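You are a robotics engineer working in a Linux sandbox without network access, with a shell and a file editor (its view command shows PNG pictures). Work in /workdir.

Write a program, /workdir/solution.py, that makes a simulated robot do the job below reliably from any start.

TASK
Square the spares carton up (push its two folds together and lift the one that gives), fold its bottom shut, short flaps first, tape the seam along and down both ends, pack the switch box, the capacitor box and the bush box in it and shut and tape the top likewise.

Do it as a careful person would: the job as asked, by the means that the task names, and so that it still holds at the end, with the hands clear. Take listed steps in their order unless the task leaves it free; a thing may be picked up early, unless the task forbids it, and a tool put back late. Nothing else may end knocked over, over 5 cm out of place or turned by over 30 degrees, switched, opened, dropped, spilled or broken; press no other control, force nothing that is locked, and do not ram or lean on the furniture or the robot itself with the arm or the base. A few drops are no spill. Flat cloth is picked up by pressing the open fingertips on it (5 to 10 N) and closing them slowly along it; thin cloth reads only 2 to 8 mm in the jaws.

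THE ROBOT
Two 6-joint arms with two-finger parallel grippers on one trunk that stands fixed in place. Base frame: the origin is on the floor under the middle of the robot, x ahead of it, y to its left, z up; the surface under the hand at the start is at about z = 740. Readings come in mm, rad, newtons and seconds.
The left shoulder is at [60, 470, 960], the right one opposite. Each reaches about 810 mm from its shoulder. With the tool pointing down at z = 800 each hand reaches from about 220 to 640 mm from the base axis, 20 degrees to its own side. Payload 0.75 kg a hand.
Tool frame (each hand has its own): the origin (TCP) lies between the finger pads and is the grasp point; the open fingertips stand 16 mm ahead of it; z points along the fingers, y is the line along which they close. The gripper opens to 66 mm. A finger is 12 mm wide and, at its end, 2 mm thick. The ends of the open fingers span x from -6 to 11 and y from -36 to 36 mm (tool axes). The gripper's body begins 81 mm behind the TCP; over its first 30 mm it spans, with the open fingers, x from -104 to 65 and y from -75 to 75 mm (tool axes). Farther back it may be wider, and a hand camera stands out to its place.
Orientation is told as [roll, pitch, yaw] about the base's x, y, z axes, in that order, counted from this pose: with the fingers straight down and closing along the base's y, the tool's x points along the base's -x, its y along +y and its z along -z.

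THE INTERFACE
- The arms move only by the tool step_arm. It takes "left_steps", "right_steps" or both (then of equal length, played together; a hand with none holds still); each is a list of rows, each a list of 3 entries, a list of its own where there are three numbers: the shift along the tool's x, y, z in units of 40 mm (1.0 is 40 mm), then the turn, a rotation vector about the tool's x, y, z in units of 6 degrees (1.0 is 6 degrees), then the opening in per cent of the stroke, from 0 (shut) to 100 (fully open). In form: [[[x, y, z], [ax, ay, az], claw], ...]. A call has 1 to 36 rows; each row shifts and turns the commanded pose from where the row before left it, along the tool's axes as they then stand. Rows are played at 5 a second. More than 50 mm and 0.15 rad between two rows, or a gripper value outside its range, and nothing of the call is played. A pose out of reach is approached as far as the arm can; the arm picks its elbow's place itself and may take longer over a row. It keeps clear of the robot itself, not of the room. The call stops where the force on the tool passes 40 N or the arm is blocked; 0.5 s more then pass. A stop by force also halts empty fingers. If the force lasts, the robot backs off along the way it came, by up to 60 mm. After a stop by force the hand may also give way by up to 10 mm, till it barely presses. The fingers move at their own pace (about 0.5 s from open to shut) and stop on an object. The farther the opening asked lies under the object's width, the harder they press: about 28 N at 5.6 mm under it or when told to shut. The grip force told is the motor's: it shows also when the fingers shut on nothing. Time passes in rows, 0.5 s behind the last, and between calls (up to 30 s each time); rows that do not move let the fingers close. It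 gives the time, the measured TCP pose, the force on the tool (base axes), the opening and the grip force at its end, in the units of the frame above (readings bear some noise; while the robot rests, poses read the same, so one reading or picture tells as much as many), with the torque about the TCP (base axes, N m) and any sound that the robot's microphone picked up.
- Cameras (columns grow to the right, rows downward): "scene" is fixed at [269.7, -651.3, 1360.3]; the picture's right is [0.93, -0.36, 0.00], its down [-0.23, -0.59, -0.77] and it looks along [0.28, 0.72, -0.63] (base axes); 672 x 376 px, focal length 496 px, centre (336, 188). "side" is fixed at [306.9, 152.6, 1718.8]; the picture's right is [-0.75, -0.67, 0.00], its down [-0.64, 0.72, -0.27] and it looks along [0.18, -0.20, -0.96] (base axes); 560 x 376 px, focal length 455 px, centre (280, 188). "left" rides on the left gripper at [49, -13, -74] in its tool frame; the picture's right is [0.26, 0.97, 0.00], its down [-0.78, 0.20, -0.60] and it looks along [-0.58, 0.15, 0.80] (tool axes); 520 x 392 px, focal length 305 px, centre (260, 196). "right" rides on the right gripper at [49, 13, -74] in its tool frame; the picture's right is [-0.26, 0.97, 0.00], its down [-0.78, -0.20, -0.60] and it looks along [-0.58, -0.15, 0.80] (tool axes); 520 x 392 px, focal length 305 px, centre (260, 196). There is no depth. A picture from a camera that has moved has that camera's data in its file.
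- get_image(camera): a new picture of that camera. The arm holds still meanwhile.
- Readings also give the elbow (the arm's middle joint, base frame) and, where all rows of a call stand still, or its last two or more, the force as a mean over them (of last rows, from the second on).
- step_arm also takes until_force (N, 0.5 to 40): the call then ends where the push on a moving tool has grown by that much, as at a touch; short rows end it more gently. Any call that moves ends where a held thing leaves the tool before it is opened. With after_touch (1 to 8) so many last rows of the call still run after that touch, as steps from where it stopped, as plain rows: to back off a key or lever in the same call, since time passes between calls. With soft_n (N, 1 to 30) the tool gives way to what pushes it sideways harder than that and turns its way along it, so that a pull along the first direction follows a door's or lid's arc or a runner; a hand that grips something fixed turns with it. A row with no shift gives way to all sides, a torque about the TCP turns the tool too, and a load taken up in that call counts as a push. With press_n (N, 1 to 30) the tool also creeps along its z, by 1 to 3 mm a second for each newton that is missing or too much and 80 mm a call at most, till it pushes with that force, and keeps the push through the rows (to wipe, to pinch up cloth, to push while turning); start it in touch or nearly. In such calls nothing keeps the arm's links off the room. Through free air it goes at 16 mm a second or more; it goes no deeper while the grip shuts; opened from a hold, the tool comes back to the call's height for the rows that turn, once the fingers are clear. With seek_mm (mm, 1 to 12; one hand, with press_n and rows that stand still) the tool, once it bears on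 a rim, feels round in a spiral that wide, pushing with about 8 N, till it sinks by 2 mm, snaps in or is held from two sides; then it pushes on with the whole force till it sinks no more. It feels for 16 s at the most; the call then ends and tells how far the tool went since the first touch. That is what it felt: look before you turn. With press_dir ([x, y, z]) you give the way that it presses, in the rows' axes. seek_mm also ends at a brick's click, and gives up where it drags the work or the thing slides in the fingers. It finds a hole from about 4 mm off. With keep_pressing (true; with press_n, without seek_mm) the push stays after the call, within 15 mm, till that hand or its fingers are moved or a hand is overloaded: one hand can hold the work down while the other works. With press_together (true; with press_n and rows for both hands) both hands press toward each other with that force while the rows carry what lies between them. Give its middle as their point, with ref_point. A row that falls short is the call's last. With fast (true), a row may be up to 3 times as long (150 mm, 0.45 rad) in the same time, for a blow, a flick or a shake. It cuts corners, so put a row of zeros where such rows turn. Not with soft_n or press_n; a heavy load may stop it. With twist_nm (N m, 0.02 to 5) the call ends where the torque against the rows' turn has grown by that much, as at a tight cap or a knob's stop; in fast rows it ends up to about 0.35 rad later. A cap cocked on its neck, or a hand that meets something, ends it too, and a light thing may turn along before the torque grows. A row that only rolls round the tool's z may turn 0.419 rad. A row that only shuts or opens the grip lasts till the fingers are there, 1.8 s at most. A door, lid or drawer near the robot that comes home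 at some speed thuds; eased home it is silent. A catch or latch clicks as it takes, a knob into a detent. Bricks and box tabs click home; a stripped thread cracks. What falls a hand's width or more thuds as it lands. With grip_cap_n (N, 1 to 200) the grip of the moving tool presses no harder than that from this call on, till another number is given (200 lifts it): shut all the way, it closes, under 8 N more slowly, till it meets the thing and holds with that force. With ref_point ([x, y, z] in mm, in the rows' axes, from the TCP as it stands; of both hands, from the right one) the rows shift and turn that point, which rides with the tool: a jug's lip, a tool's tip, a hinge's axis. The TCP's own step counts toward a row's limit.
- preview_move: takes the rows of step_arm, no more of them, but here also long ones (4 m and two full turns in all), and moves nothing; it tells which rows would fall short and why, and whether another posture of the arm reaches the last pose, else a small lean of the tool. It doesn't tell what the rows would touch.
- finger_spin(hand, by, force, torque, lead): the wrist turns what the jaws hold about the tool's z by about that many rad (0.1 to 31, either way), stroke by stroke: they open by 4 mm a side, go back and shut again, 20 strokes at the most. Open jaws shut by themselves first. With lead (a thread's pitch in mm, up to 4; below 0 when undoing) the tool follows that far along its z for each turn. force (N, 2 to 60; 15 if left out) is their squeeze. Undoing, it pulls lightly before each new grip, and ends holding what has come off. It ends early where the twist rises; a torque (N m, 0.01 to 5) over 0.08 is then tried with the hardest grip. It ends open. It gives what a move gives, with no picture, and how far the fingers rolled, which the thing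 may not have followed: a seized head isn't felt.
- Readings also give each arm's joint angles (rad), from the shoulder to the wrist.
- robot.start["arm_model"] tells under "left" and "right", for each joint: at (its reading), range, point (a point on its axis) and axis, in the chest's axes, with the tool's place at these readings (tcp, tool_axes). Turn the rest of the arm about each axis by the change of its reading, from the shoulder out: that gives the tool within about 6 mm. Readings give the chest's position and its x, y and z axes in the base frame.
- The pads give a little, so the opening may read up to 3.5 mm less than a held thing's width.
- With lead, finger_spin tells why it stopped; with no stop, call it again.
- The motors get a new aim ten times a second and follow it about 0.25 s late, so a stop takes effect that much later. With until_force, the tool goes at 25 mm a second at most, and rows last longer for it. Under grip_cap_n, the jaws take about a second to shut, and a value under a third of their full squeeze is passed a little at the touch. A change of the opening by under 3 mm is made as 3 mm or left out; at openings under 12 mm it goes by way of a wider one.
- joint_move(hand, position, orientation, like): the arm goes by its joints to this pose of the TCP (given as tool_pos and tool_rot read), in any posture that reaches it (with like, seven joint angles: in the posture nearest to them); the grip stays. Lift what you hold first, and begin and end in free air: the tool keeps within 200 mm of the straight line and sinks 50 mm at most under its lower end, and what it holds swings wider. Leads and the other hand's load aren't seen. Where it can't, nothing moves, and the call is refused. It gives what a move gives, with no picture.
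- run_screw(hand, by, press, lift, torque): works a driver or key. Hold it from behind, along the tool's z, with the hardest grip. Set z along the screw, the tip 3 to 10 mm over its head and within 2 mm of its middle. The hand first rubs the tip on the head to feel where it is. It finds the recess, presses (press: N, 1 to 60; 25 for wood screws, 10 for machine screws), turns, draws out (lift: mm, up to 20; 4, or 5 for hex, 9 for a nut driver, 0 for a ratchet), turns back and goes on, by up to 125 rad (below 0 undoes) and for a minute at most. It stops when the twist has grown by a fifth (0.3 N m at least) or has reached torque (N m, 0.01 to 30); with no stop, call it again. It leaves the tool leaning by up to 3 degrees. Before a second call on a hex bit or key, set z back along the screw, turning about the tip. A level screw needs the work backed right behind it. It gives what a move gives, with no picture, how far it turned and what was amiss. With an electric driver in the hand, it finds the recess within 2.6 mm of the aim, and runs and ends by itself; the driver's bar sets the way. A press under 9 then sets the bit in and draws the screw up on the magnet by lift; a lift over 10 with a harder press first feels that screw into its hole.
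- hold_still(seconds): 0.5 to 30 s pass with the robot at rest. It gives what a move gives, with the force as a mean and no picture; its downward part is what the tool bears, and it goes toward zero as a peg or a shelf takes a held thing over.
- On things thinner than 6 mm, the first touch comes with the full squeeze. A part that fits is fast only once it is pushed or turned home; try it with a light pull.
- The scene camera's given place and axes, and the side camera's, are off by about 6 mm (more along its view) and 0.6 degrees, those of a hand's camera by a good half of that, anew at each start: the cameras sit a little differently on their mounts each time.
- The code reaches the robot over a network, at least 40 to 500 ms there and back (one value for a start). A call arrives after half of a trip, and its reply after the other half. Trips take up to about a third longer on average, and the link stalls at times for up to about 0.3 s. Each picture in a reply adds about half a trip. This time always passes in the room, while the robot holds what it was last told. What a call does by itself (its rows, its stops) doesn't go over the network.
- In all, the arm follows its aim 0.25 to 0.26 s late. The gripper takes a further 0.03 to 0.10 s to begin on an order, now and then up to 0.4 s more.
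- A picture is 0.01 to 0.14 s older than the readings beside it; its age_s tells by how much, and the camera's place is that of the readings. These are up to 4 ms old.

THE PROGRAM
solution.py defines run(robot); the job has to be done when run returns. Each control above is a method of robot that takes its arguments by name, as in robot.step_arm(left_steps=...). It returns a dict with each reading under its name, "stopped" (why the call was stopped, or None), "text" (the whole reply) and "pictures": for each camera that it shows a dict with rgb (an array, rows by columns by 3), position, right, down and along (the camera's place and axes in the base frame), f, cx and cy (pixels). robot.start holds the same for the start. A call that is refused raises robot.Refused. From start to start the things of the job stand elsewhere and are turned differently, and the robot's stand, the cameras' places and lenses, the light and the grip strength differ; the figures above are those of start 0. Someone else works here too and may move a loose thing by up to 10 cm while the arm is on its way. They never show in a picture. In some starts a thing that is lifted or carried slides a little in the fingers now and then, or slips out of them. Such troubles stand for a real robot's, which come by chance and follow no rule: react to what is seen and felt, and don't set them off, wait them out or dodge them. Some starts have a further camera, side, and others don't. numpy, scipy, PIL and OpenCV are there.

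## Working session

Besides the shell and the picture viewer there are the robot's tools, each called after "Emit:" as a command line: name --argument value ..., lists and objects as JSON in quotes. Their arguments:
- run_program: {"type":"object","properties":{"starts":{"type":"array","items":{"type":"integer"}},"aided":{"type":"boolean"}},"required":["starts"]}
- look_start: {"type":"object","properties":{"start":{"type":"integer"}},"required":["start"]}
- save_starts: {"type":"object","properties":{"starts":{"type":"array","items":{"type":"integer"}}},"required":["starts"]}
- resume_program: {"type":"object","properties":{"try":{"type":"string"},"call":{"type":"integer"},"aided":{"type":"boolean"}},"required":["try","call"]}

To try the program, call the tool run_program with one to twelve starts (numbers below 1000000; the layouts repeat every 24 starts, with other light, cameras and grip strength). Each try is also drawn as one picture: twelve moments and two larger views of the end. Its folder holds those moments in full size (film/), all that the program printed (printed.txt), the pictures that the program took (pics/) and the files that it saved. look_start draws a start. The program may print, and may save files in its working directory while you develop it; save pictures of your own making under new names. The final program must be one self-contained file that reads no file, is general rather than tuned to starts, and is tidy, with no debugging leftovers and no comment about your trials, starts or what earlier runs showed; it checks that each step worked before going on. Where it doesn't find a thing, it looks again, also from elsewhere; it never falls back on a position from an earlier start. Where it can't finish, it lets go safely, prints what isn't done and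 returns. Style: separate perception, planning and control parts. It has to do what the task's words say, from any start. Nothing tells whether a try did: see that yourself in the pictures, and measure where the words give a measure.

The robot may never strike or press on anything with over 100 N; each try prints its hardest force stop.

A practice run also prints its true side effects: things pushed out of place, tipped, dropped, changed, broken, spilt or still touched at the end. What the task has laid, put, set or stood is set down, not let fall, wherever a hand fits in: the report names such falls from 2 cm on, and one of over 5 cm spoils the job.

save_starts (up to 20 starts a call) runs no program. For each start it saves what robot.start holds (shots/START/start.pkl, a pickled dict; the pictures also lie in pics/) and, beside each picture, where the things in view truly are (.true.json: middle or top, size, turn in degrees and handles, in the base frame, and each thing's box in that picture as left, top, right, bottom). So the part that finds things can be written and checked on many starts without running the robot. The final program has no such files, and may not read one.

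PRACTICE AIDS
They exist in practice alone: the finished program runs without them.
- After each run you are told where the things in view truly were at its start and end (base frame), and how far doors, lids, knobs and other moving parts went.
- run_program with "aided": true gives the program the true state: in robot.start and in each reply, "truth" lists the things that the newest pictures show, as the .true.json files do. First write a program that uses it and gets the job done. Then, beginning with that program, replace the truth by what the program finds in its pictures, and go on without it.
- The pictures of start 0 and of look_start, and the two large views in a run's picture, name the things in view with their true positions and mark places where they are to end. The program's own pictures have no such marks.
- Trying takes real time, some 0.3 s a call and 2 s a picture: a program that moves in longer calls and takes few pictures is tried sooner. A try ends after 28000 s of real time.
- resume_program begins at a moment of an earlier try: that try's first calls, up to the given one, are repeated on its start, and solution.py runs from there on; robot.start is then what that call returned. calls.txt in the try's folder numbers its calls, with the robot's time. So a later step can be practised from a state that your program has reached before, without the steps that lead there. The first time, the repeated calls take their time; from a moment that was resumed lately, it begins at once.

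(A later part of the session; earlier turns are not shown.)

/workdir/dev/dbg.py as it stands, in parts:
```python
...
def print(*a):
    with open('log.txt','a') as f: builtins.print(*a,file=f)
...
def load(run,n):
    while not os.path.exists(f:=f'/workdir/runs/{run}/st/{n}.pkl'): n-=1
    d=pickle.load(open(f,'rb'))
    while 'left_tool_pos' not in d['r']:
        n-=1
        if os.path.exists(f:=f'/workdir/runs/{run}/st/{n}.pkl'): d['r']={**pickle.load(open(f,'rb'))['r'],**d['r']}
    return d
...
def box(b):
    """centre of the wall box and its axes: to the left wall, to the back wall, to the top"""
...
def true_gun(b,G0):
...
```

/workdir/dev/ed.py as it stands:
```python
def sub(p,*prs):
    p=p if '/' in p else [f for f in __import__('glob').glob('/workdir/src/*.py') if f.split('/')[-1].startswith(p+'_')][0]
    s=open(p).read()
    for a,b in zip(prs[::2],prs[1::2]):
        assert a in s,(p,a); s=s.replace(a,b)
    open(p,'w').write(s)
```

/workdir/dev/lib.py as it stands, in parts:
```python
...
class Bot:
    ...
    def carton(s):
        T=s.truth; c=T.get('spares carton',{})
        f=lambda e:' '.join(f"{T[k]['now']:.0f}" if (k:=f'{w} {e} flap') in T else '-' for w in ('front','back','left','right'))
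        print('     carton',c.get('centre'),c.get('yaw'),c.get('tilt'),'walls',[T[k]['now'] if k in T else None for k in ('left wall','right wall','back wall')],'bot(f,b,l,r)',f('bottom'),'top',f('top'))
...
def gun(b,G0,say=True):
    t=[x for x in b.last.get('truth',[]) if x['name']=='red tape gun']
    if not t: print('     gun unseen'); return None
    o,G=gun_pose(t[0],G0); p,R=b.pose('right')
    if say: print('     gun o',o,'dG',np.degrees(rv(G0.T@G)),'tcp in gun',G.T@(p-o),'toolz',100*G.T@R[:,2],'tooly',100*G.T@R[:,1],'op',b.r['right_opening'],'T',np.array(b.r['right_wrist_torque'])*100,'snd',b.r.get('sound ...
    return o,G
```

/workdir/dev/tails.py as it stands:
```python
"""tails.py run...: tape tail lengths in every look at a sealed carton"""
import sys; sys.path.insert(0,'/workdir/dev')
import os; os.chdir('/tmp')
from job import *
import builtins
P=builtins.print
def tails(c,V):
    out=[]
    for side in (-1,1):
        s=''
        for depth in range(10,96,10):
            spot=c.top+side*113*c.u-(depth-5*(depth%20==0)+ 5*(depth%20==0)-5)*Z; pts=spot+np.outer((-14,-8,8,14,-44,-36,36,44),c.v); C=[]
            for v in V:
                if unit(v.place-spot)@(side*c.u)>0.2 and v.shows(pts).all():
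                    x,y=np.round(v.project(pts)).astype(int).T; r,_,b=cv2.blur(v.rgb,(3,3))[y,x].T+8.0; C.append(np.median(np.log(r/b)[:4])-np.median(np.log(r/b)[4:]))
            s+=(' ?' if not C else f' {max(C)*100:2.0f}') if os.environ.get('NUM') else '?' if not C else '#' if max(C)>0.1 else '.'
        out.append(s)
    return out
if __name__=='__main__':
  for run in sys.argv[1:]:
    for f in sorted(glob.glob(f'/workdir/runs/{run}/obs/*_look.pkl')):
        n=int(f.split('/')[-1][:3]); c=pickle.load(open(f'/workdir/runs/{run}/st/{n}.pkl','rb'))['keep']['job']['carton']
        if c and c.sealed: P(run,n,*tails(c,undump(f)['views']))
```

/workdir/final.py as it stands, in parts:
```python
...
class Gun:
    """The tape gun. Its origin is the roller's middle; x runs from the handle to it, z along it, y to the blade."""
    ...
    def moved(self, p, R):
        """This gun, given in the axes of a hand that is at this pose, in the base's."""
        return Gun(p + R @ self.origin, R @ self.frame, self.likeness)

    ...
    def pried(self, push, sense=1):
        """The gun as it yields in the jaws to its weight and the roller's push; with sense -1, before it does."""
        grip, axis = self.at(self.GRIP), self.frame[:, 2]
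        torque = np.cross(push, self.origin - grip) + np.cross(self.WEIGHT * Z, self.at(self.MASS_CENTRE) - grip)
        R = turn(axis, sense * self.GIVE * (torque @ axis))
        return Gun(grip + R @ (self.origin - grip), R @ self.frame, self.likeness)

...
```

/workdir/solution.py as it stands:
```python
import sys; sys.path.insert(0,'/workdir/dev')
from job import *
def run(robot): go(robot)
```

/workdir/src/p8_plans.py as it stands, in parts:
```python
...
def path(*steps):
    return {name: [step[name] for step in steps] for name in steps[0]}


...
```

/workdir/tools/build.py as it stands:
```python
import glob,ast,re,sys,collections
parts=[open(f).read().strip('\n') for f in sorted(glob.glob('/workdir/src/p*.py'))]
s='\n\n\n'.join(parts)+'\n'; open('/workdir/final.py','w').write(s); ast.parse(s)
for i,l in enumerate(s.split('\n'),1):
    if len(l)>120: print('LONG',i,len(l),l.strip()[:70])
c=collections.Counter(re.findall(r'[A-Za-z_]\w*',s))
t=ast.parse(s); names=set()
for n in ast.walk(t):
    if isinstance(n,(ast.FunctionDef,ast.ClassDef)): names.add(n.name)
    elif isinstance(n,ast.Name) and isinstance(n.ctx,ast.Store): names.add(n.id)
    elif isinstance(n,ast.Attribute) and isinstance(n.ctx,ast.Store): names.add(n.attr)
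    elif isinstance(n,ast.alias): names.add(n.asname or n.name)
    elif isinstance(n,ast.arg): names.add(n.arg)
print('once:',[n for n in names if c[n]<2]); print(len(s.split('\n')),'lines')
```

Emit:
run_program --starts '[3,17,111,112,110,100,101,103]' --aided true

```text
start 3: the program ran to its end; ended at 1074 s after 441 calls; force stops 0; side effects: none; picture: runs/087_start3/film.png
truly, at the start (base frame, mm): spares carton middle [493.0, 34.0, 742.0], turned -85.0 degrees; switch box middle [574.0, 256.0, 762.0], turned -94.0 degrees; spares carton inside top [451.0, 30.0, 818.0], turned -85.0 degrees; capacitor box middle [405.0, 278.0, 761.0], turned -101.0 degrees; bush box middle [490.0, 267.0, 759.0], turned -98.0 degrees; spares carton back bottom flap middle [421.0, -123.0, 751.0], turned to 0.0 degrees (shut 90.0, open 0.0); spares carton front bottom flap middle [407.0, 26.0, 742.0], turned to 0.0 degrees (shut 90.0, open 0.0); spares carton left bottom flap middle [408.0, 62.0, 748.0], turned to 0.0 degrees (shut 90.0, open 0.0); spares carton back wall middle [507.0, -115.0, 751.0], turned to 178.0 degrees (shut 90.0, open 0.0); spares carton left wall middle [490.0, 69.0, 748.0], turned to 2.0 degrees (shut 90.0, open 0.0); spares carton back top flap middle [593.0, -108.0, 751.0], turned to 0.0 degrees (shut 90.0, open 0.0); spares tray middle [490.0, 267.0, 746.0], turned -98.0 degrees; spares carton front top flap middle [579.0, 42.0, 742.0], turned to 0.0 degrees (shut 90.0, open 0.0); spares carton left top flap middle [572.0, 76.0, 748.0], turned to 0.0 degrees (shut 90.0, open 0.0); red tape gun middle [452.0, -335.0, 769.0], turned 6.0 degrees
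truly, at the end (base frame, mm): spares carton middle [432.0, -43.0, 790.0], turned -34.0 degrees; red tape gun middle [440.0, -332.0, 769.0], turned 6.0 degrees; spares carton left top flap middle [328.0, -64.0, 834.0], turned to 90.0 degrees (shut 90.0, open 0.0); spares carton left wall middle [296.0, -43.0, 790.0], turned to 89.9 degrees (shut 90.0, open 0.0); spares carton right top flap middle [449.0, -148.0, 834.0], turned to 90.0 degrees (shut 90.0, open 0.0); spares carton right wall middle [481.0, -169.0, 790.0], turned to 89.9 degrees (shut 90.0, open 0.0); spares carton back top flap middle [367.0, -138.0, 838.0], turned to 90.0 degrees (shut 90.0, open 0.0); spares carton back wall middle [345.0, -169.0, 790.0], turned to 90.1 degrees (shut 90.0, open 0.0); spares carton front top flap middle [410.0, -74.0, 838.0], turned to 90.3 degrees (shut 90.0, open 0.0)
truly, parts that move: spares carton back bottom flap turns from 90 (shut) to 0 (open) degrees: 0 at the start, 0 to 90.3 on the way, 90 at the end; spares carton front bottom flap turns from 90 (shut) to 0 (open) degrees: 0 at the start, 0 to 90.3 on the way, 90 at the end; spares carton left bottom flap turns from 90 (shut) to 0 (open) degrees: 0 at the start, -0.3 to 134.3 on the way, 89.7 at the end; spares carton back wall turns from 90 (shut) to 0 (open) degrees: 178 at the start, 45 to 178 on the way, 90.1 at the end; spares carton left wall turns from 90 (shut) to 0 (open) degrees: 2 at the start, 2 to 135 on the way, 89.9 at the end; spares carton back top flap turns from 90 (shut) to 0 (open) degrees: 0 at the start, -98.6 to 90.3 on the way, 90 at the end; spares carton front top flap turns from 90 (shut) to 0 (open) degrees: 0 at the start, -95 to 90.3 on the way, 90.3 at the end; spares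 carton left top flap turns from 90 (shut) to 0 (open) degrees: 0 at the start, -97.6 to 133.2 on the way, 90 at the end

start 17: the program ran to its end; ended at 985 s after 446 calls; force stops 0; side effects: none; picture: runs/087_start17/film.png
truly, at the start (base frame, mm): spares carton middle [445.0, 20.0, 742.0], turned -78.0 degrees; switch box middle [513.0, 260.0, 762.0], turned -82.0 degrees; spares carton inside top [404.0, 12.0, 818.0], turned -78.0 degrees; capacitor box middle [343.0, 247.0, 761.0], turned -89.0 degrees; bush box middle [428.0, 254.0, 759.0], turned -85.0 degrees; spares carton back bottom flap middle [390.0, -144.0, 751.0], turned to 0.0 degrees (shut 90.0, open 0.0); spares carton front bottom flap middle [360.0, 3.0, 742.0], turned to 0.0 degrees (shut 90.0, open 0.0); spares carton left bottom flap middle [357.0, 38.0, 748.0], turned to 0.0 degrees (shut 90.0, open 0.0); spares carton back wall middle [475.0, -127.0, 751.0], turned to 178.0 degrees (shut 90.0, open 0.0); spares tray middle [428.0, 254.0, 746.0], turned -85.0 degrees; spares carton left wall middle [438.0, 55.0, 748.0], turned to 2.0 degrees (shut 90.0, open 0.0); spares carton back top flap middle [559.0, -109.0, 751.0], turned to 0.0 degrees (shut 90.0, open 0.0); red tape gun middle [427.0, -307.0, 769.0], turned -4.0 degrees; spares carton right top flap middle [563.0, -145.0, 744.0], turned to -0.0 degrees (shut 90.0, open 0.0); spares carton front top flap middle [529.0, 37.0, 742.0], turned to 0.0 degrees (shut 90.0, open 0.0); spares carton left top flap middle [519.0, 71.0, 748.0], turned to 0.0 degrees (shut 90.0, open 0.0)
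truly, at the end (base frame, mm): spares carton middle [430.0, -42.0, 790.0], turned -34.0 degrees; red tape gun middle [426.0, -304.0, 769.0], turned -4.0 degrees; spares carton left top flap middle [326.0, -64.0, 834.0], turned to 90.0 degrees (shut 90.0, open 0.0); spares carton left wall middle [295.0, -43.0, 790.0], turned to 90.0 degrees (shut 90.0, open 0.0); spares carton right top flap middle [449.0, -147.0, 834.0], turned to 90.0 degrees (shut 90.0, open 0.0); spares carton right wall middle [480.0, -168.0, 790.0], turned to 90.0 degrees (shut 90.0, open 0.0); spares carton back top flap middle [366.0, -138.0, 838.0], turned to 89.9 degrees (shut 90.0, open 0.0); spares carton back wall middle [344.0, -169.0, 790.0], turned to 90.0 degrees (shut 90.0, open 0.0); spares carton front top flap middle [409.0, -74.0, 838.0], turned to 90.3 degrees (shut 90.0, open 0.0); spares tray middle [429.0, 253.0, 746.0], turned -85.0 degrees
truly, parts that move: spares carton back bottom flap turns from 90 (shut) to 0 (open) degrees: 0 at the start, 0 to 90.3 on the way, 90 at the end; spares carton front bottom flap turns from 90 (shut) to 0 (open) degrees: 0 at the start, 0 to 90.3 on the way, 90 at the end; spares carton left bottom flap turns from 90 (shut) to 0 (open) degrees: 0 at the start, -0.1 to 134.5 on the way, 89.7 at the end; spares carton back wall turns from 90 (shut) to 0 (open) degrees: 178 at the start, 45 to 178 on the way, 90 at the end; spares carton left wall turns from 90 (shut) to 0 (open) degrees: 2 at the start, 2 to 135 on the way, 90 at the end; spares carton back top flap turns from 90 (shut) to 0 (open) degrees: 0 at the start, -95.3 to 90.3 on the way, 89.9 at the end; spares carton right top flap turns from 90 (shut) to 0 (open) degrees: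 -0 at the start, -97.3 to 134.7 on the way, 90 at the end; spares carton front top flap turns from 90 (shut) to 0 (open) degrees: 0 at the start, -95.2 to 90.3 on the way, 90.3 at the end

start 111: the program ran to its end; ended at 990 s after 423 calls; force stops 0; side effects: none; picture: runs/087_start111/film.png
truly, at the start (base frame, mm): spares carton middle [413.0, 21.0, 742.0], turned -98.0 degrees; switch box middle [585.0, 260.0, 762.0], turned -97.0 degrees; spares carton inside top [371.0, 26.0, 818.0], turned -98.0 degrees; capacitor box middle [418.0, 289.0, 761.0], turned -103.0 degrees; bush box middle [501.0, 274.0, 759.0], turned -100.0 degrees; spares tray middle [501.0, 274.0, 746.0], turned -100.0 degrees; spares carton left bottom flap middle [336.0, 67.0, 748.0], turned to 0.0 degrees (shut 90.0, open 0.0); spares carton left wall middle [418.0, 55.0, 748.0], turned to 2.0 degrees (shut 90.0, open 0.0); spares carton back bottom flap middle [306.0, -116.0, 751.0], turned to 0.0 degrees (shut 90.0, open 0.0); spares carton front bottom flap middle [327.0, 33.0, 742.0], turned to 0.0 degrees (shut 90.0, open 0.0); spares carton back wall middle [391.0, -128.0, 751.0], turned to 178.0 degrees (shut 90.0, open 0.0); spares carton left top flap middle [499.0, 44.0, 748.0], turned to 0.0 degrees (shut 90.0, open 0.0); spares carton front top flap middle [498.0, 8.0, 742.0], turned to 0.0 degrees (shut 90.0, open 0.0); spares carton back top flap middle [477.0, -140.0, 751.0], turned to 0.0 degrees (shut 90.0, open 0.0)
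truly, at the end (base frame, mm): spares carton middle [431.0, -43.0, 790.0], turned -34.0 degrees; red tape gun middle [429.0, -354.0, 769.0], turned -6.0 degrees; spares carton left top flap middle [327.0, -66.0, 834.0], turned to 90.0 degrees (shut 90.0, open 0.0); spares carton left wall middle [295.0, -44.0, 790.0], turned to 90.0 degrees (shut 90.0, open 0.0); spares carton right top flap middle [450.0, -147.0, 834.0], turned to 90.0 degrees (shut 90.0, open 0.0); spares carton right wall middle [481.0, -169.0, 790.0], turned to 90.0 degrees (shut 90.0, open 0.0); spares carton back top flap middle [367.0, -139.0, 838.0], turned to 90.0 degrees (shut 90.0, open 0.0); spares carton back wall middle [346.0, -170.0, 790.0], turned to 90.0 degrees (shut 90.0, open 0.0); spares carton front top flap middle [410.0, -74.0, 838.0], turned to 90.3 degrees (shut 90.0, open 0.0); leaflet middle [724.0, -62.0, 873.0], turned -90.0 degrees
truly, parts that move: spares carton left bottom flap turns from 90 (shut) to 0 (open) degrees: 0 at the start, -0.1 to 134.6 on the way, 89.7 at the end; spares carton left wall turns from 90 (shut) to 0 (open) degrees: 2 at the start, 2 to 135 on the way, 90 at the end; spares carton back bottom flap turns from 90 (shut) to 0 (open) degrees: 0 at the start, 0 to 90.3 on the way, 90 at the end; spares carton front bottom flap turns from 90 (shut) to 0 (open) degrees: 0 at the start, 0 to 90.3 on the way, 90 at the end; spares carton back wall turns from 90 (shut) to 0 (open) degrees: 178 at the start, 45 to 178 on the way, 90 at the end; spares carton left top flap turns from 90 (shut) to 0 (open) degrees: 0 at the start, -100.1 to 133.3 on the way, 90 at the end; spares carton front top flap turns from 90 (shut) to 0 (open) degrees: 0 at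 the start, -98.1 to 90.3 on the way, 90.3 at the end; spares carton back top flap turns from 90 (shut) to 0 (open) degrees: 0 at the start, -97.4 to 90.3 on the way, 90 at the end

start 112: the program ran to its end; ended at 1053 s after 473 calls; force stops 0; side effects: none; picture: runs/087_start112/film.png
truly, at the start (base frame, mm): spares carton middle [495.0, 0.0, 742.0], turned -96.0 degrees; switch box middle [520.0, 256.0, 762.0], turned -84.0 degrees; spares carton inside top [454.0, 5.0, 818.0], turned -96.0 degrees; capacitor box middle [350.0, 247.0, 761.0], turned -91.0 degrees; bush box middle [435.0, 252.0, 759.0], turned -87.0 degrees; spares tray middle [435.0, 252.0, 746.0], turned -87.0 degrees; spares carton back bottom flap middle [393.0, -139.0, 751.0], turned to 0.0 degrees (shut 90.0, open 0.0); spares carton front bottom flap middle [410.0, 10.0, 742.0], turned to 0.0 degrees (shut 90.0, open 0.0); spares carton back wall middle [479.0, -149.0, 751.0], turned to 178.0 degrees (shut 90.0, open 0.0); spares carton left bottom flap middle [417.0, 44.0, 748.0], turned to 0.0 degrees (shut 90.0, open 0.0); spares carton left wall middle [499.0, 35.0, 748.0], turned to 2.0 degrees (shut 90.0, open 0.0); spares carton back top flap middle [565.0, -158.0, 751.0], turned to 0.0 degrees (shut 90.0, open 0.0); spares carton front top flap middle [581.0, -9.0, 742.0], turned to 0.0 degrees (shut 90.0, open 0.0); spares carton left top flap middle [581.0, 26.0, 748.0], turned to 0.0 degrees (shut 90.0, open 0.0); red tape gun middle [469.0, -337.0, 769.0], turned -2.0 degrees
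truly, at the end (base frame, mm): spares carton middle [433.0, -44.0, 790.0], turned -34.0 degrees; red tape gun middle [455.0, -330.0, 771.0], turned -2.0 degrees; spares carton left top flap middle [329.0, -67.0, 834.0], turned to 90.0 degrees (shut 90.0, open 0.0); spares carton left wall middle [298.0, -46.0, 790.0], turned to 89.9 degrees (shut 90.0, open 0.0); spares carton right top flap middle [452.0, -149.0, 834.0], turned to 90.0 degrees (shut 90.0, open 0.0); spares carton right wall middle [484.0, -170.0, 790.0], turned to 89.9 degrees (shut 90.0, open 0.0); spares carton back top flap middle [369.0, -140.0, 838.0], turned to 90.1 degrees (shut 90.0, open 0.0); spares carton back wall middle [348.0, -172.0, 790.0], turned to 90.1 degrees (shut 90.0, open 0.0); spares carton front top flap middle [412.0, -76.0, 838.0], turned to 90.3 degrees (shut 90.0, open 0.0); blue work shorts middle [814.0, -485.0, 744.0], its own corners (two of the hem, then the upper outer ends) [[577.0, -310.0, 742.0], [574.0, -318.0, 748.0], [1053.0, -426.0, 751.0], [1054.0, -423.0, 744.0]], the middle of its top edge [1056.0, -622.0, 742.0], 52% lying open; spares tray middle [435.0, 252.0, 746.0], turned -87.0 degrees
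truly, parts that move: spares carton back bottom flap turns from 90 (shut) to 0 (open) degrees: 0 at the start, -1.5 to 90.3 on the way, 90 at the end; spares carton front bottom flap turns from 90 (shut) to 0 (open) degrees: 0 at the start, -1.4 to 90.3 on the way, 90 at the end; spares carton back wall turns from 90 (shut) to 0 (open) degrees: 178 at the start, 45 to 178 on the way, 90.1 at the end; spares carton left bottom flap turns from 90 (shut) to 0 (open) degrees: 0 at the start, 0 to 134.9 on the way, 89.7 at the end; spares carton left wall turns from 90 (shut) to 0 (open) degrees: 2 at the start, 2 to 135 on the way, 89.9 at the end; spares carton back top flap turns from 90 (shut) to 0 (open) degrees: 0 at the start, -97.5 to 90.3 on the way, 90.1 at the end; spares carton front top flap turns from 90 (shut) to 0 (open) degrees: 0 at the start, -90.1 to 90.3 on the way, 90.3 at the end; spares carton left top flap turns from 90 (shut) to 0 (open) degrees: 0 at the start, -95.7 to 133.4 on the way, 90 at the end

start 110: the program ran to its end; ended at 929 s after 425 calls; force stops 0; side effects: none; picture: runs/087_start110/film.png
truly, at the start (base frame, mm): switch box middle [542.0, 263.0, 762.0], turned -109.0 degrees; spares carton inside top [382.0, 24.0, 818.0], turned -104.0 degrees; capacitor box middle [385.0, 328.0, 761.0], turned -116.0 degrees; bush box middle [463.0, 295.0, 759.0], turned -113.0 degrees; spares carton back bottom flap middle [303.0, -111.0, 751.0], turned to 0.0 degrees (shut 90.0, open 0.0); spares carton back wall middle [387.0, -132.0, 751.0], turned to 178.0 degrees (shut 90.0, open 0.0); spares carton front bottom flap middle [339.0, 35.0, 742.0], turned to 0.0 degrees (shut 90.0, open 0.0); spares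 carton right bottom flap middle [298.0, -146.0, 744.0], turned to -0.0 degrees (shut 90.0, open 0.0); spares carton right wall middle [378.0, -166.0, 744.0], turned to 2.0 degrees (shut 90.0, open 0.0); spares carton left bottom flap middle [352.0, 68.0, 748.0], turned to 0.0 degrees (shut 90.0, open 0.0); spares carton left wall middle [432.0, 48.0, 748.0], turned to 2.0 degrees (shut 90.0, open 0.0); spares carton back top flap middle [470.0, -153.0, 751.0], turned to 0.0 degrees (shut 90.0, open 0.0); spares carton right top flap middle [458.0, -186.0, 744.0], turned to -0.0 degrees (shut 90.0, open 0.0); spares carton front top flap middle [507.0, -7.0, 742.0], turned to 0.0 degrees (shut 90.0, open 0.0); spares carton left top flap middle [512.0, 28.0, 748.0], turned to 0.0 degrees (shut 90.0, open 0.0); spares tray middle [463.0, 295.0, 746.0], turned -113.0 degrees
truly, at the end (base frame, mm): spares carton middle [424.0, -45.0, 790.0], turned -34.0 degrees; spares carton right top flap middle [442.0, -150.0, 834.0], turned to 90.0 degrees (shut 90.0, open 0.0); spares carton right wall middle [474.0, -171.0, 790.0], turned to 90.0 degrees (shut 90.0, open 0.0); spares carton back top flap middle [359.0, -140.0, 838.0], turned to 89.7 degrees (shut 90.0, open 0.0); spares carton left top flap middle [320.0, -67.0, 834.0], turned to 90.0 degrees (shut 90.0, open 0.0); spares carton left wall middle [289.0, -46.0, 790.0], turned to 90.0 degrees (shut 90.0, open 0.0); red tape gun middle [440.0, -353.0, 769.0], turned -1.0 degrees; spares carton front top flap middle [403.0, -76.0, 838.0], turned to 90.3 degrees (shut 90.0, open 0.0); spares carton back wall middle [338.0, -172.0, 790.0], turned to 90.0 degrees (shut 90.0, open 0.0)
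truly, parts that move: spares carton back bottom flap turns from 90 (shut) to 0 (open) degrees: 0 at the start, 0 to 90.3 on the way, 90 at the end; spares carton back wall turns from 90 (shut) to 0 (open) degrees: 178 at the start, 45 to 178 on the way, 90 at the end; spares carton front bottom flap turns from 90 (shut) to 0 (open) degrees: 0 at the start, 0 to 90.3 on the way, 90 at the end; spares carton right bottom flap turns from 90 (shut) to 0 (open) degrees: -0 at the start, -1.5 to 133.4 on the way, 89.7 at the end; spares carton right wall turns from 90 (shut) to 0 (open) degrees: 2 at the start, 2 to 135 on the way, 90 at the end; spares carton left bottom flap turns from 90 (shut) to 0 (open) degrees: 0 at the start, -0.2 to 134.3 on the way, 89.7 at the end; spares carton left wall turns from 90 (shut) to 0 (open) degrees: 2 at the start, 2 to 135 on the way, 90 at the end; spares carton back top flap turns from 90 (shut) to 0 (open) degrees: 0 at the start, -95.9 to 90.3 on the way, 89.7 at the end

start 100: the program ran to its end; ended at 1028 s after 475 calls; force stops 0; side effects: none; picture: runs/087_start100/film.png
truly, at the start (base frame, mm): spares carton middle [439.0, 21.0, 742.0], turned -72.0 degrees; switch box middle [514.0, 303.0, 762.0], turned -65.0 degrees; spares carton inside top [399.0, 8.0, 818.0], turned -72.0 degrees; capacitor box middle [357.0, 240.0, 761.0], turned -72.0 degrees; bush box middle [435.0, 272.0, 759.0], turned -68.0 degrees; spares tray middle [435.0, 272.0, 746.0], turned -68.0 degrees; spares carton left bottom flap middle [350.0, 29.0, 748.0], turned to 0.0 degrees (shut 90.0, open 0.0); spares carton front bottom flap middle [357.0, -5.0, 742.0], turned to 0.0 degrees (shut 90.0, open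 0.0); spares carton left wall middle [429.0, 54.0, 748.0], turned to 2.0 degrees (shut 90.0, open 0.0); spares carton back bottom flap middle [403.0, -148.0, 751.0], turned to 0.0 degrees (shut 90.0, open 0.0); spares carton left top flap middle [507.0, 80.0, 748.0], turned to 0.0 degrees (shut 90.0, open 0.0); spares carton right bottom flap middle [418.0, -180.0, 744.0], turned to -0.0 degrees (shut 90.0, open 0.0); spares carton back wall middle [485.0, -122.0, 751.0], turned to 178.0 degrees (shut 90.0, open 0.0); spares carton front top flap middle [522.0, 47.0, 742.0], turned to 0.0 degrees (shut 90.0, open 0.0); spares carton right wall middle [496.0, -155.0, 744.0], turned to 2.0 degrees (shut 90.0, open 0.0); spares carton back top flap middle [568.0, -95.0, 751.0], turned to 0.0 degrees (shut 90.0, open 0.0)
truly, at the end (base frame, mm): spares carton middle [436.0, -44.0, 790.0], turned -35.0 degrees; red tape gun middle [460.0, -365.0, 772.0], turned 2.0 degrees; spares carton left top flap middle [331.0, -65.0, 834.0], turned to 90.0 degrees (shut 90.0, open 0.0); spares carton left wall middle [300.0, -44.0, 790.0], turned to 89.9 degrees (shut 90.0, open 0.0); spares carton right top flap middle [452.0, -150.0, 834.0], turned to 90.0 degrees (shut 90.0, open 0.0); spares carton right wall middle [484.0, -172.0, 790.0], turned to 89.9 degrees (shut 90.0, open 0.0); spares carton back top flap middle [370.0, -139.0, 838.0], turned to 90.1 degrees (shut 90.0, open 0.0); spares carton back wall middle [348.0, -171.0, 790.0], turned to 90.1 degrees (shut 90.0, open 0.0); spares carton front top flap middle [414.0, -76.0, 838.0], turned to 90.3 degrees (shut 90.0, open 0.0); blue work shorts middle [808.0, -486.0, 744.0], its own corners (two of the hem,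 then the upper outer ends) [[573.0, -308.0, 742.0], [567.0, -319.0, 748.0], [1047.0, -428.0, 751.0], [1049.0, -425.0, 744.0]], the middle of its top edge [1050.0, -624.0, 742.0], 52% lying open
truly, parts that move: spares carton left bottom flap turns from 90 (shut) to 0 (open) degrees: 0 at the start, -0.8 to 134 on the way, 89.7 at the end; spares carton front bottom flap turns from 90 (shut) to 0 (open) degrees: 0 at the start, 0 to 90.3 on the way, 90 at the end; spares carton left wall turns from 90 (shut) to 0 (open) degrees: 2 at the start, 2 to 135 on the way, 89.9 at the end; spares carton back bottom flap turns from 90 (shut) to 0 (open) degrees: 0 at the start, 0 to 90.3 on the way, 90 at the end; spares carton left top flap turns from 90 (shut) to 0 (open) degrees: 0 at the start, -95 to 133.4 on the way, 90 at the end; spares carton right bottom flap turns from 90 (shut) to 0 (open) degrees: -0 at the start, -0.9 to 133.6 on the way, 89.7 at the end; spares carton back wall turns from 90 (shut) to 0 (open) degrees: 178 at the start, 45 to 178 on the way, 90.1 at the end; spares carton front top flap turns from 90 (shut) to 0 (open) degrees: 0 at the start, -88.9 to 90.3 on the way, 90.3 at the end

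start 101: the program ran to its end; ended at 1061 s after 424 calls; force stops 0; side effects: none; picture: runs/087_start101/film.png
truly, at the start (base frame, mm): spares carton middle [414.0, 57.0, 742.0], turned -71.0 degrees; switch box middle [523.0, 272.0, 762.0], turned -97.0 degrees; spares carton inside top [374.0, 43.0, 818.0], turned -71.0 degrees; capacitor box middle [356.0, 304.0, 761.0], turned -104.0 degrees; bush box middle [439.0, 288.0, 759.0], turned -101.0 degrees; spares carton front bottom flap middle [333.0, 28.0, 742.0], turned to 0.0 degrees (shut 90.0, open 0.0); spares carton left bottom flap middle [325.0, 63.0, 748.0], turned to 0.0 degrees (shut 90.0, open 0.0); spares carton back bottom flap middle [382.0, -113.0, 751.0], turned to 0.0 degrees (shut 90.0, open 0.0); spares carton left wall middle [403.0, 90.0, 748.0], turned to 2.0 degrees (shut 90.0, open 0.0); spares carton back wall middle [464.0, -84.0, 751.0], turned to 178.0 degrees (shut 90.0, open 0.0); spares carton left top flap middle [480.0, 118.0, 748.0], turned to 0.0 degrees (shut 90.0, open 0.0); spares carton front top flap middle [496.0, 86.0, 742.0], turned to 0.0 degrees (shut 90.0, open 0.0); spares tray middle [439.0, 288.0, 746.0], turned -101.0 degrees; spares carton back top flap middle [545.0, -56.0, 751.0], turned to 0.0 degrees (shut 90.0, open 0.0); red tape gun middle [462.0, -311.0, 769.0], turned -11.0 degrees
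truly, at the end (base frame, mm): spares carton middle [434.0, -46.0, 790.0], turned -36.0 degrees; red tape gun middle [450.0, -302.0, 769.0], turned -11.0 degrees; spares carton left top flap middle [329.0, -66.0, 834.0], turned to 90.0 degrees (shut 90.0, open 0.0); spares carton left wall middle [298.0, -43.0, 790.0], turned to 89.9 degrees (shut 90.0, open 0.0); spares carton right top flap middle [449.0, -151.0, 834.0], turned to 90.0 degrees (shut 90.0, open 0.0); spares carton right wall middle [480.0, -174.0, 790.0], turned to 89.9 degrees (shut 90.0, open 0.0); spares carton back top flap middle [367.0, -140.0, 838.0], turned to 90.1 degrees (shut 90.0, open 0.0); spares carton back wall middle [345.0, -171.0, 790.0], turned to 90.1 degrees (shut 90.0, open 0.0); spares carton front top flap middle [412.0, -77.0, 838.0], turned to 90.3 degrees (shut 90.0, open 0.0)
truly, parts that move: spares carton front bottom flap turns from 90 (shut) to 0 (open) degrees: 0 at the start, 0 to 90.3 on the way, 90 at the end; spares carton left bottom flap turns from 90 (shut) to 0 (open) degrees: 0 at the start, -0.7 to 134.2 on the way, 89.7 at the end; spares carton back bottom flap turns from 90 (shut) to 0 (open) degrees: 0 at the start, 0 to 90.3 on the way, 90 at the end; spares carton left wall turns from 90 (shut) to 0 (open) degrees: 2 at the start, 2 to 135 on the way, 89.9 at the end; spares carton back wall turns from 90 (shut) to 0 (open) degrees: 178 at the start, 45 to 178 on the way, 90.1 at the end; spares carton left top flap turns from 90 (shut) to 0 (open) degrees: 0 at the start, -97.6 to 133.2 on the way, 90 at the end; spares carton front top flap turns from 90 (shut) to 0 (open) degrees: 0 at the start, -92.7 to 90.3 on the way, 90.3 at the end; spares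 carton back top flap turns from 90 (shut) to 0 (open) degrees: 0 at the start, -96.8 to 90.3 on the way, 90.1 at the end

start 103: the program ran to its end; ended at 1002 s after 423 calls; force stops 0; side effects: none; picture: runs/087_start103/film.png
truly, at the start (base frame, mm): spares carton middle [437.0, 4.0, 742.0], turned -108.0 degrees; switch box middle [544.0, 264.0, 762.0], turned -98.0 degrees; spares carton inside top [396.0, 16.0, 818.0], turned -108.0 degrees; capacitor box middle [377.0, 298.0, 761.0], turned -105.0 degrees; bush box middle [460.0, 281.0, 759.0], turned -102.0 degrees; spares carton front bottom flap middle [354.0, 30.0, 742.0], turned to 0.0 degrees (shut 90.0, open 0.0); spares carton back bottom flap middle [308.0, -113.0, 751.0], turned to 0.0 degrees (shut 90.0, open 0.0); spares carton left bottom flap middle [369.0, 62.0, 748.0], turned to 0.0 degrees (shut 90.0, open 0.0); spares carton back wall middle [391.0, -139.0, 751.0], turned to 178.0 degrees (shut 90.0, open 0.0); spares carton left wall middle [447.0, 37.0, 748.0], turned to 2.0 degrees (shut 90.0, open 0.0); spares carton front top flap middle [519.0, -23.0, 742.0], turned to 0.0 degrees (shut 90.0, open 0.0); spares tray middle [460.0, 281.0, 746.0], turned -102.0 degrees; spares carton back top flap middle [473.0, -166.0, 751.0], turned to 0.0 degrees (shut 90.0, open 0.0); spares carton left top flap middle [526.0, 12.0, 748.0], turned to 0.0 degrees (shut 90.0, open 0.0); red tape gun middle [445.0, -343.0, 769.0], turned 3.0 degrees
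truly, at the end (base frame, mm): spares carton middle [440.0, -44.0, 790.0], turned -34.0 degrees; red tape gun middle [433.0, -340.0, 769.0], turned 4.0 degrees; spares carton left top flap middle [336.0, -67.0, 834.0], turned to 90.0 degrees (shut 90.0, open 0.0); spares carton left wall middle [304.0, -46.0, 790.0], turned to 90.0 degrees (shut 90.0, open 0.0); spares carton right top flap middle [459.0, -149.0, 834.0], turned to 90.0 degrees (shut 90.0, open 0.0); spares carton right wall middle [490.0, -170.0, 790.0], turned to 90.0 degrees (shut 90.0, open 0.0); spares carton back top flap middle [376.0, -140.0, 838.0], turned to 90.1 degrees (shut 90.0, open 0.0); spares carton back wall middle [355.0, -172.0, 790.0], turned to 90.0 degrees (shut 90.0, open 0.0); spares carton front top flap middle [419.0, -76.0, 838.0], turned to 90.3 degrees (shut 90.0, open 0.0)
truly, parts that move: spares carton front bottom flap turns from 90 (shut) to 0 (open) degrees: 0 at the start, 0 to 90.3 on the way, 90 at the end; spares carton back bottom flap turns from 90 (shut) to 0 (open) degrees: 0 at the start, 0 to 90.3 on the way, 90 at the end; spares carton left bottom flap turns from 90 (shut) to 0 (open) degrees: 0 at the start, -0.1 to 134.4 on the way, 89.7 at the end; spares carton back wall turns from 90 (shut) to 0 (open) degrees: 178 at the start, 45 to 178 on the way, 90 at the end; spares carton left wall turns from 90 (shut) to 0 (open) degrees: 2 at the start, 2 to 135 on the way, 90 at the end; spares carton front top flap turns from 90 (shut) to 0 (open) degrees: 0 at the start, -96.9 to 90.3 on the way, 90.3 at the end; spares carton back top flap turns from 90 (shut) to 0 (open) degrees: 0 at the start, -97.3 to 90.3 on the way, 90.1 at the end; spares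 carton left top flap turns from 90 (shut) to 0 (open) degrees: 0 at the start, -98.1 to 133.4 on the way, 90 at the end
```

```bash
cd /workdir; for s in 3 17 111 112 110 100 101 103; do echo "$s: $(grep -c '^tape the seam' runs/087_start$s/log.txt) tapes; $(grep 'cut short\|DONE\|FAILED\|^free\|^bring' runs/087_start$s/log.txt | cut -c1-70 | tr '\n' ';')"; done; cd dev; python3 tails.py 087_start{3,17,111,112,110,100,101,103}; cat > /tmp/b.py <<'E'
import sys; sys.path.insert(0,'/workdir/dev')
import os; os.chdir('/tmp')
from job import *
import builtins
P=builtins.print
for run in sorted(os.path.basename(p) for p in glob.glob(f'/workdir/runs/{sys.argv[1]}_start*')):
  prev=None; out=[]; was=False; lastq=None
  for n in sorted(int(os.path.basename(f)[:-4]) for f in glob.glob(f'/workdir/runs/{run}/st/*.pkl')):
    if n<150: continue
    d=pickle.load(open(f'/workdir/runs/{run}/st/{n}.pkl','rb')); J=d['keep'].get('job'); r=d['r']
    if not J or not J['held'] or r.get('t')==prev or 'right_opening' not in r: continue
    prev=r['t']; h=d['hands']['right']; c=J['carton']; held=J['held']
    if lastq is not None and np.allclose(lastq,h['q']): continue
    lastq=h['q']
    A=np.column_stack([c.u,c.v,Z]); gp=held.moved(h['p'],h['R']).pried(h['push']); pu=h['push']@A
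    class B: fresh={t['name'].replace('spares carton ','') for t in r.get('truth') or []}; truth=d['truth']
    t=true_gun(B,gp.frame); bx=box(B); top=bx[0]+48*Z if bx else c.top
    if not t: continue
    if pu.any(): out.append('%3d/%-2d'%((t[0]-top)@c.v,(gp.origin-c.top)@c.v)); was=pu[0]<-3
    elif was: P('%-6s'%run[2:].replace('_start','/'),'g%.0f'%r['right_grasp_force'],' '.join(out[:9])); out=[]; was=False
E
cp /tmp/b.py /workdir/dev/lateral.py; python3 /tmp/b.py 087
```

```text
3: 2 tapes; free the tape gun from the cloth;DONE t1072;
17: 2 tapes;   cut short: a finger has landed on a box;  cut short: the capacitor box was moved;DONE t984;
111: 2 tapes; DONE t988;
112: 2 tapes; free the tape gun from the cloth;free the tape gun from the cloth;bring the tape gun into reach;DONE t1052;
110: 2 tapes; DONE t928;
100: 2 tapes; free the tape gun from the cloth;free the tape gun from the cloth;bring the tape gun into reach;DONE t1028;
101: 2 tapes; DONE t1059;
103: 2 tapes; DONE t1000;
087_start3 216 ######... ######...
087_start3 230 ######... ######...
087_start3 441 ######### #########
087_start17 199 #######.. ######...
087_start17 213 ######... ######...
087_start17 446 ######### #########
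087_start111 198 ######... ######...
087_start111 212 ######... ######...
087_start111 423 ######### #########
087_start112 248 #######.. #####....
087_start112 262 #######.. ####.....
087_start112 473 ######### #########
087_start110 199 ######... #######..
087_start110 213 ######... ######...
087_start110 425 ########? #########
087_start100 249 ######... ######...
087_start100 263 ######... ######...
087_start100 475 ######### #########
087_start101 199 #######.. #######..
087_start101 213 ######... #######..
087_start101 424 ######### #########
087_start103 198 #######.. ######...
087_start103 212 ######... ######...
087_start103 423 ######### #########
7/100  g24 -110/-110  10/6   11/5    4/0    5/3    3/5   -2/0    8/12   3/7 
7/100  g24   4/5   -1/4   -1/1   -1/2    0/7   -6/0    0/9   -4/6   -6/5 
7/101  g26  13/7    9/4    6/3    4/0    3/5    0/0    9/13   1/5    3/6 
7/101  g26   6/4    6/5    0/2    2/2    0/6   -6/0    5/11   0/5    0/6 
7/103  g33  11/5    8/4    6/1    4/1    3/4    1/2   10/12   6/6    3/5 
7/103  g33  10/5   10/3    3/3    0/2    1/7  -10/-3  -1/10  -4/8   -6/6 
7/110  g22   3/8   -3/4   -8/2   -8/1   -4/6   -6/0   -2/12 -10/6  -12/6 
7/110  g22   1/8   -4/3   -9/4  -10/3  -10/1  -11/0   -9/12 -19/5  -18/7 
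7/111  g22   7/9   -4/4   -4/2   -2/3   -3/1    0/1    2/13  -8/7  -11/4 
7/111  g22   5/8   -5/3    2/4    0/4   -3/4   -4/0    0/11  -7/5   -7/6 
7/112  g21   0/10 -14/3   -9/0   -7/3   -6/5  -13/0   -6/13 -15/6  -19/6 
7/112  g21   3/4    4/1   -1/3    4/4    1/2   -8/-2   9/12   3/5    2/5 
7/17   g23   3/9   -2/4   -8/2   -7/2   -4/4   -8/0   -3/12  -9/5  -11/6 
7/17   g23   5/4    0/3   -2/4   -2/3    0/6   -5/-2   6/10   1/7    1/6 
7/3    g21   5/7    3/3    2/2    0/2    1/5   -3/1    4/11   0/8   -1/7 
7/3    g21   1/3    0/4   -4/3   -2/3   -4/4   -9/0   -5/12 -10/6   -9/7 
```

```bash
cd /workdir; cat > /tmp/e11.py <<'E'
from ed import sub
sub('p8','''    gun = Gun(carton.top + along * carton.u + (3 + lean / 14) * carton.v + height * Z, frame)
''','''    lead = np.interp(along + np.sign(along) * max(-height, 0), (-180, -145, 0, 190), (0, 4, 4, 11))
    gun = Gun(carton.top + along * carton.u + lead * carton.v + height * Z, frame)
''')
E
PYTHONPATH=/workdir/dev python3 /tmp/e11.py; python3 tools/build.py; cp final.py solution.py; python3 -c "import solution; print('ok')"
```

```text
once: []
2095 lines
ok
```

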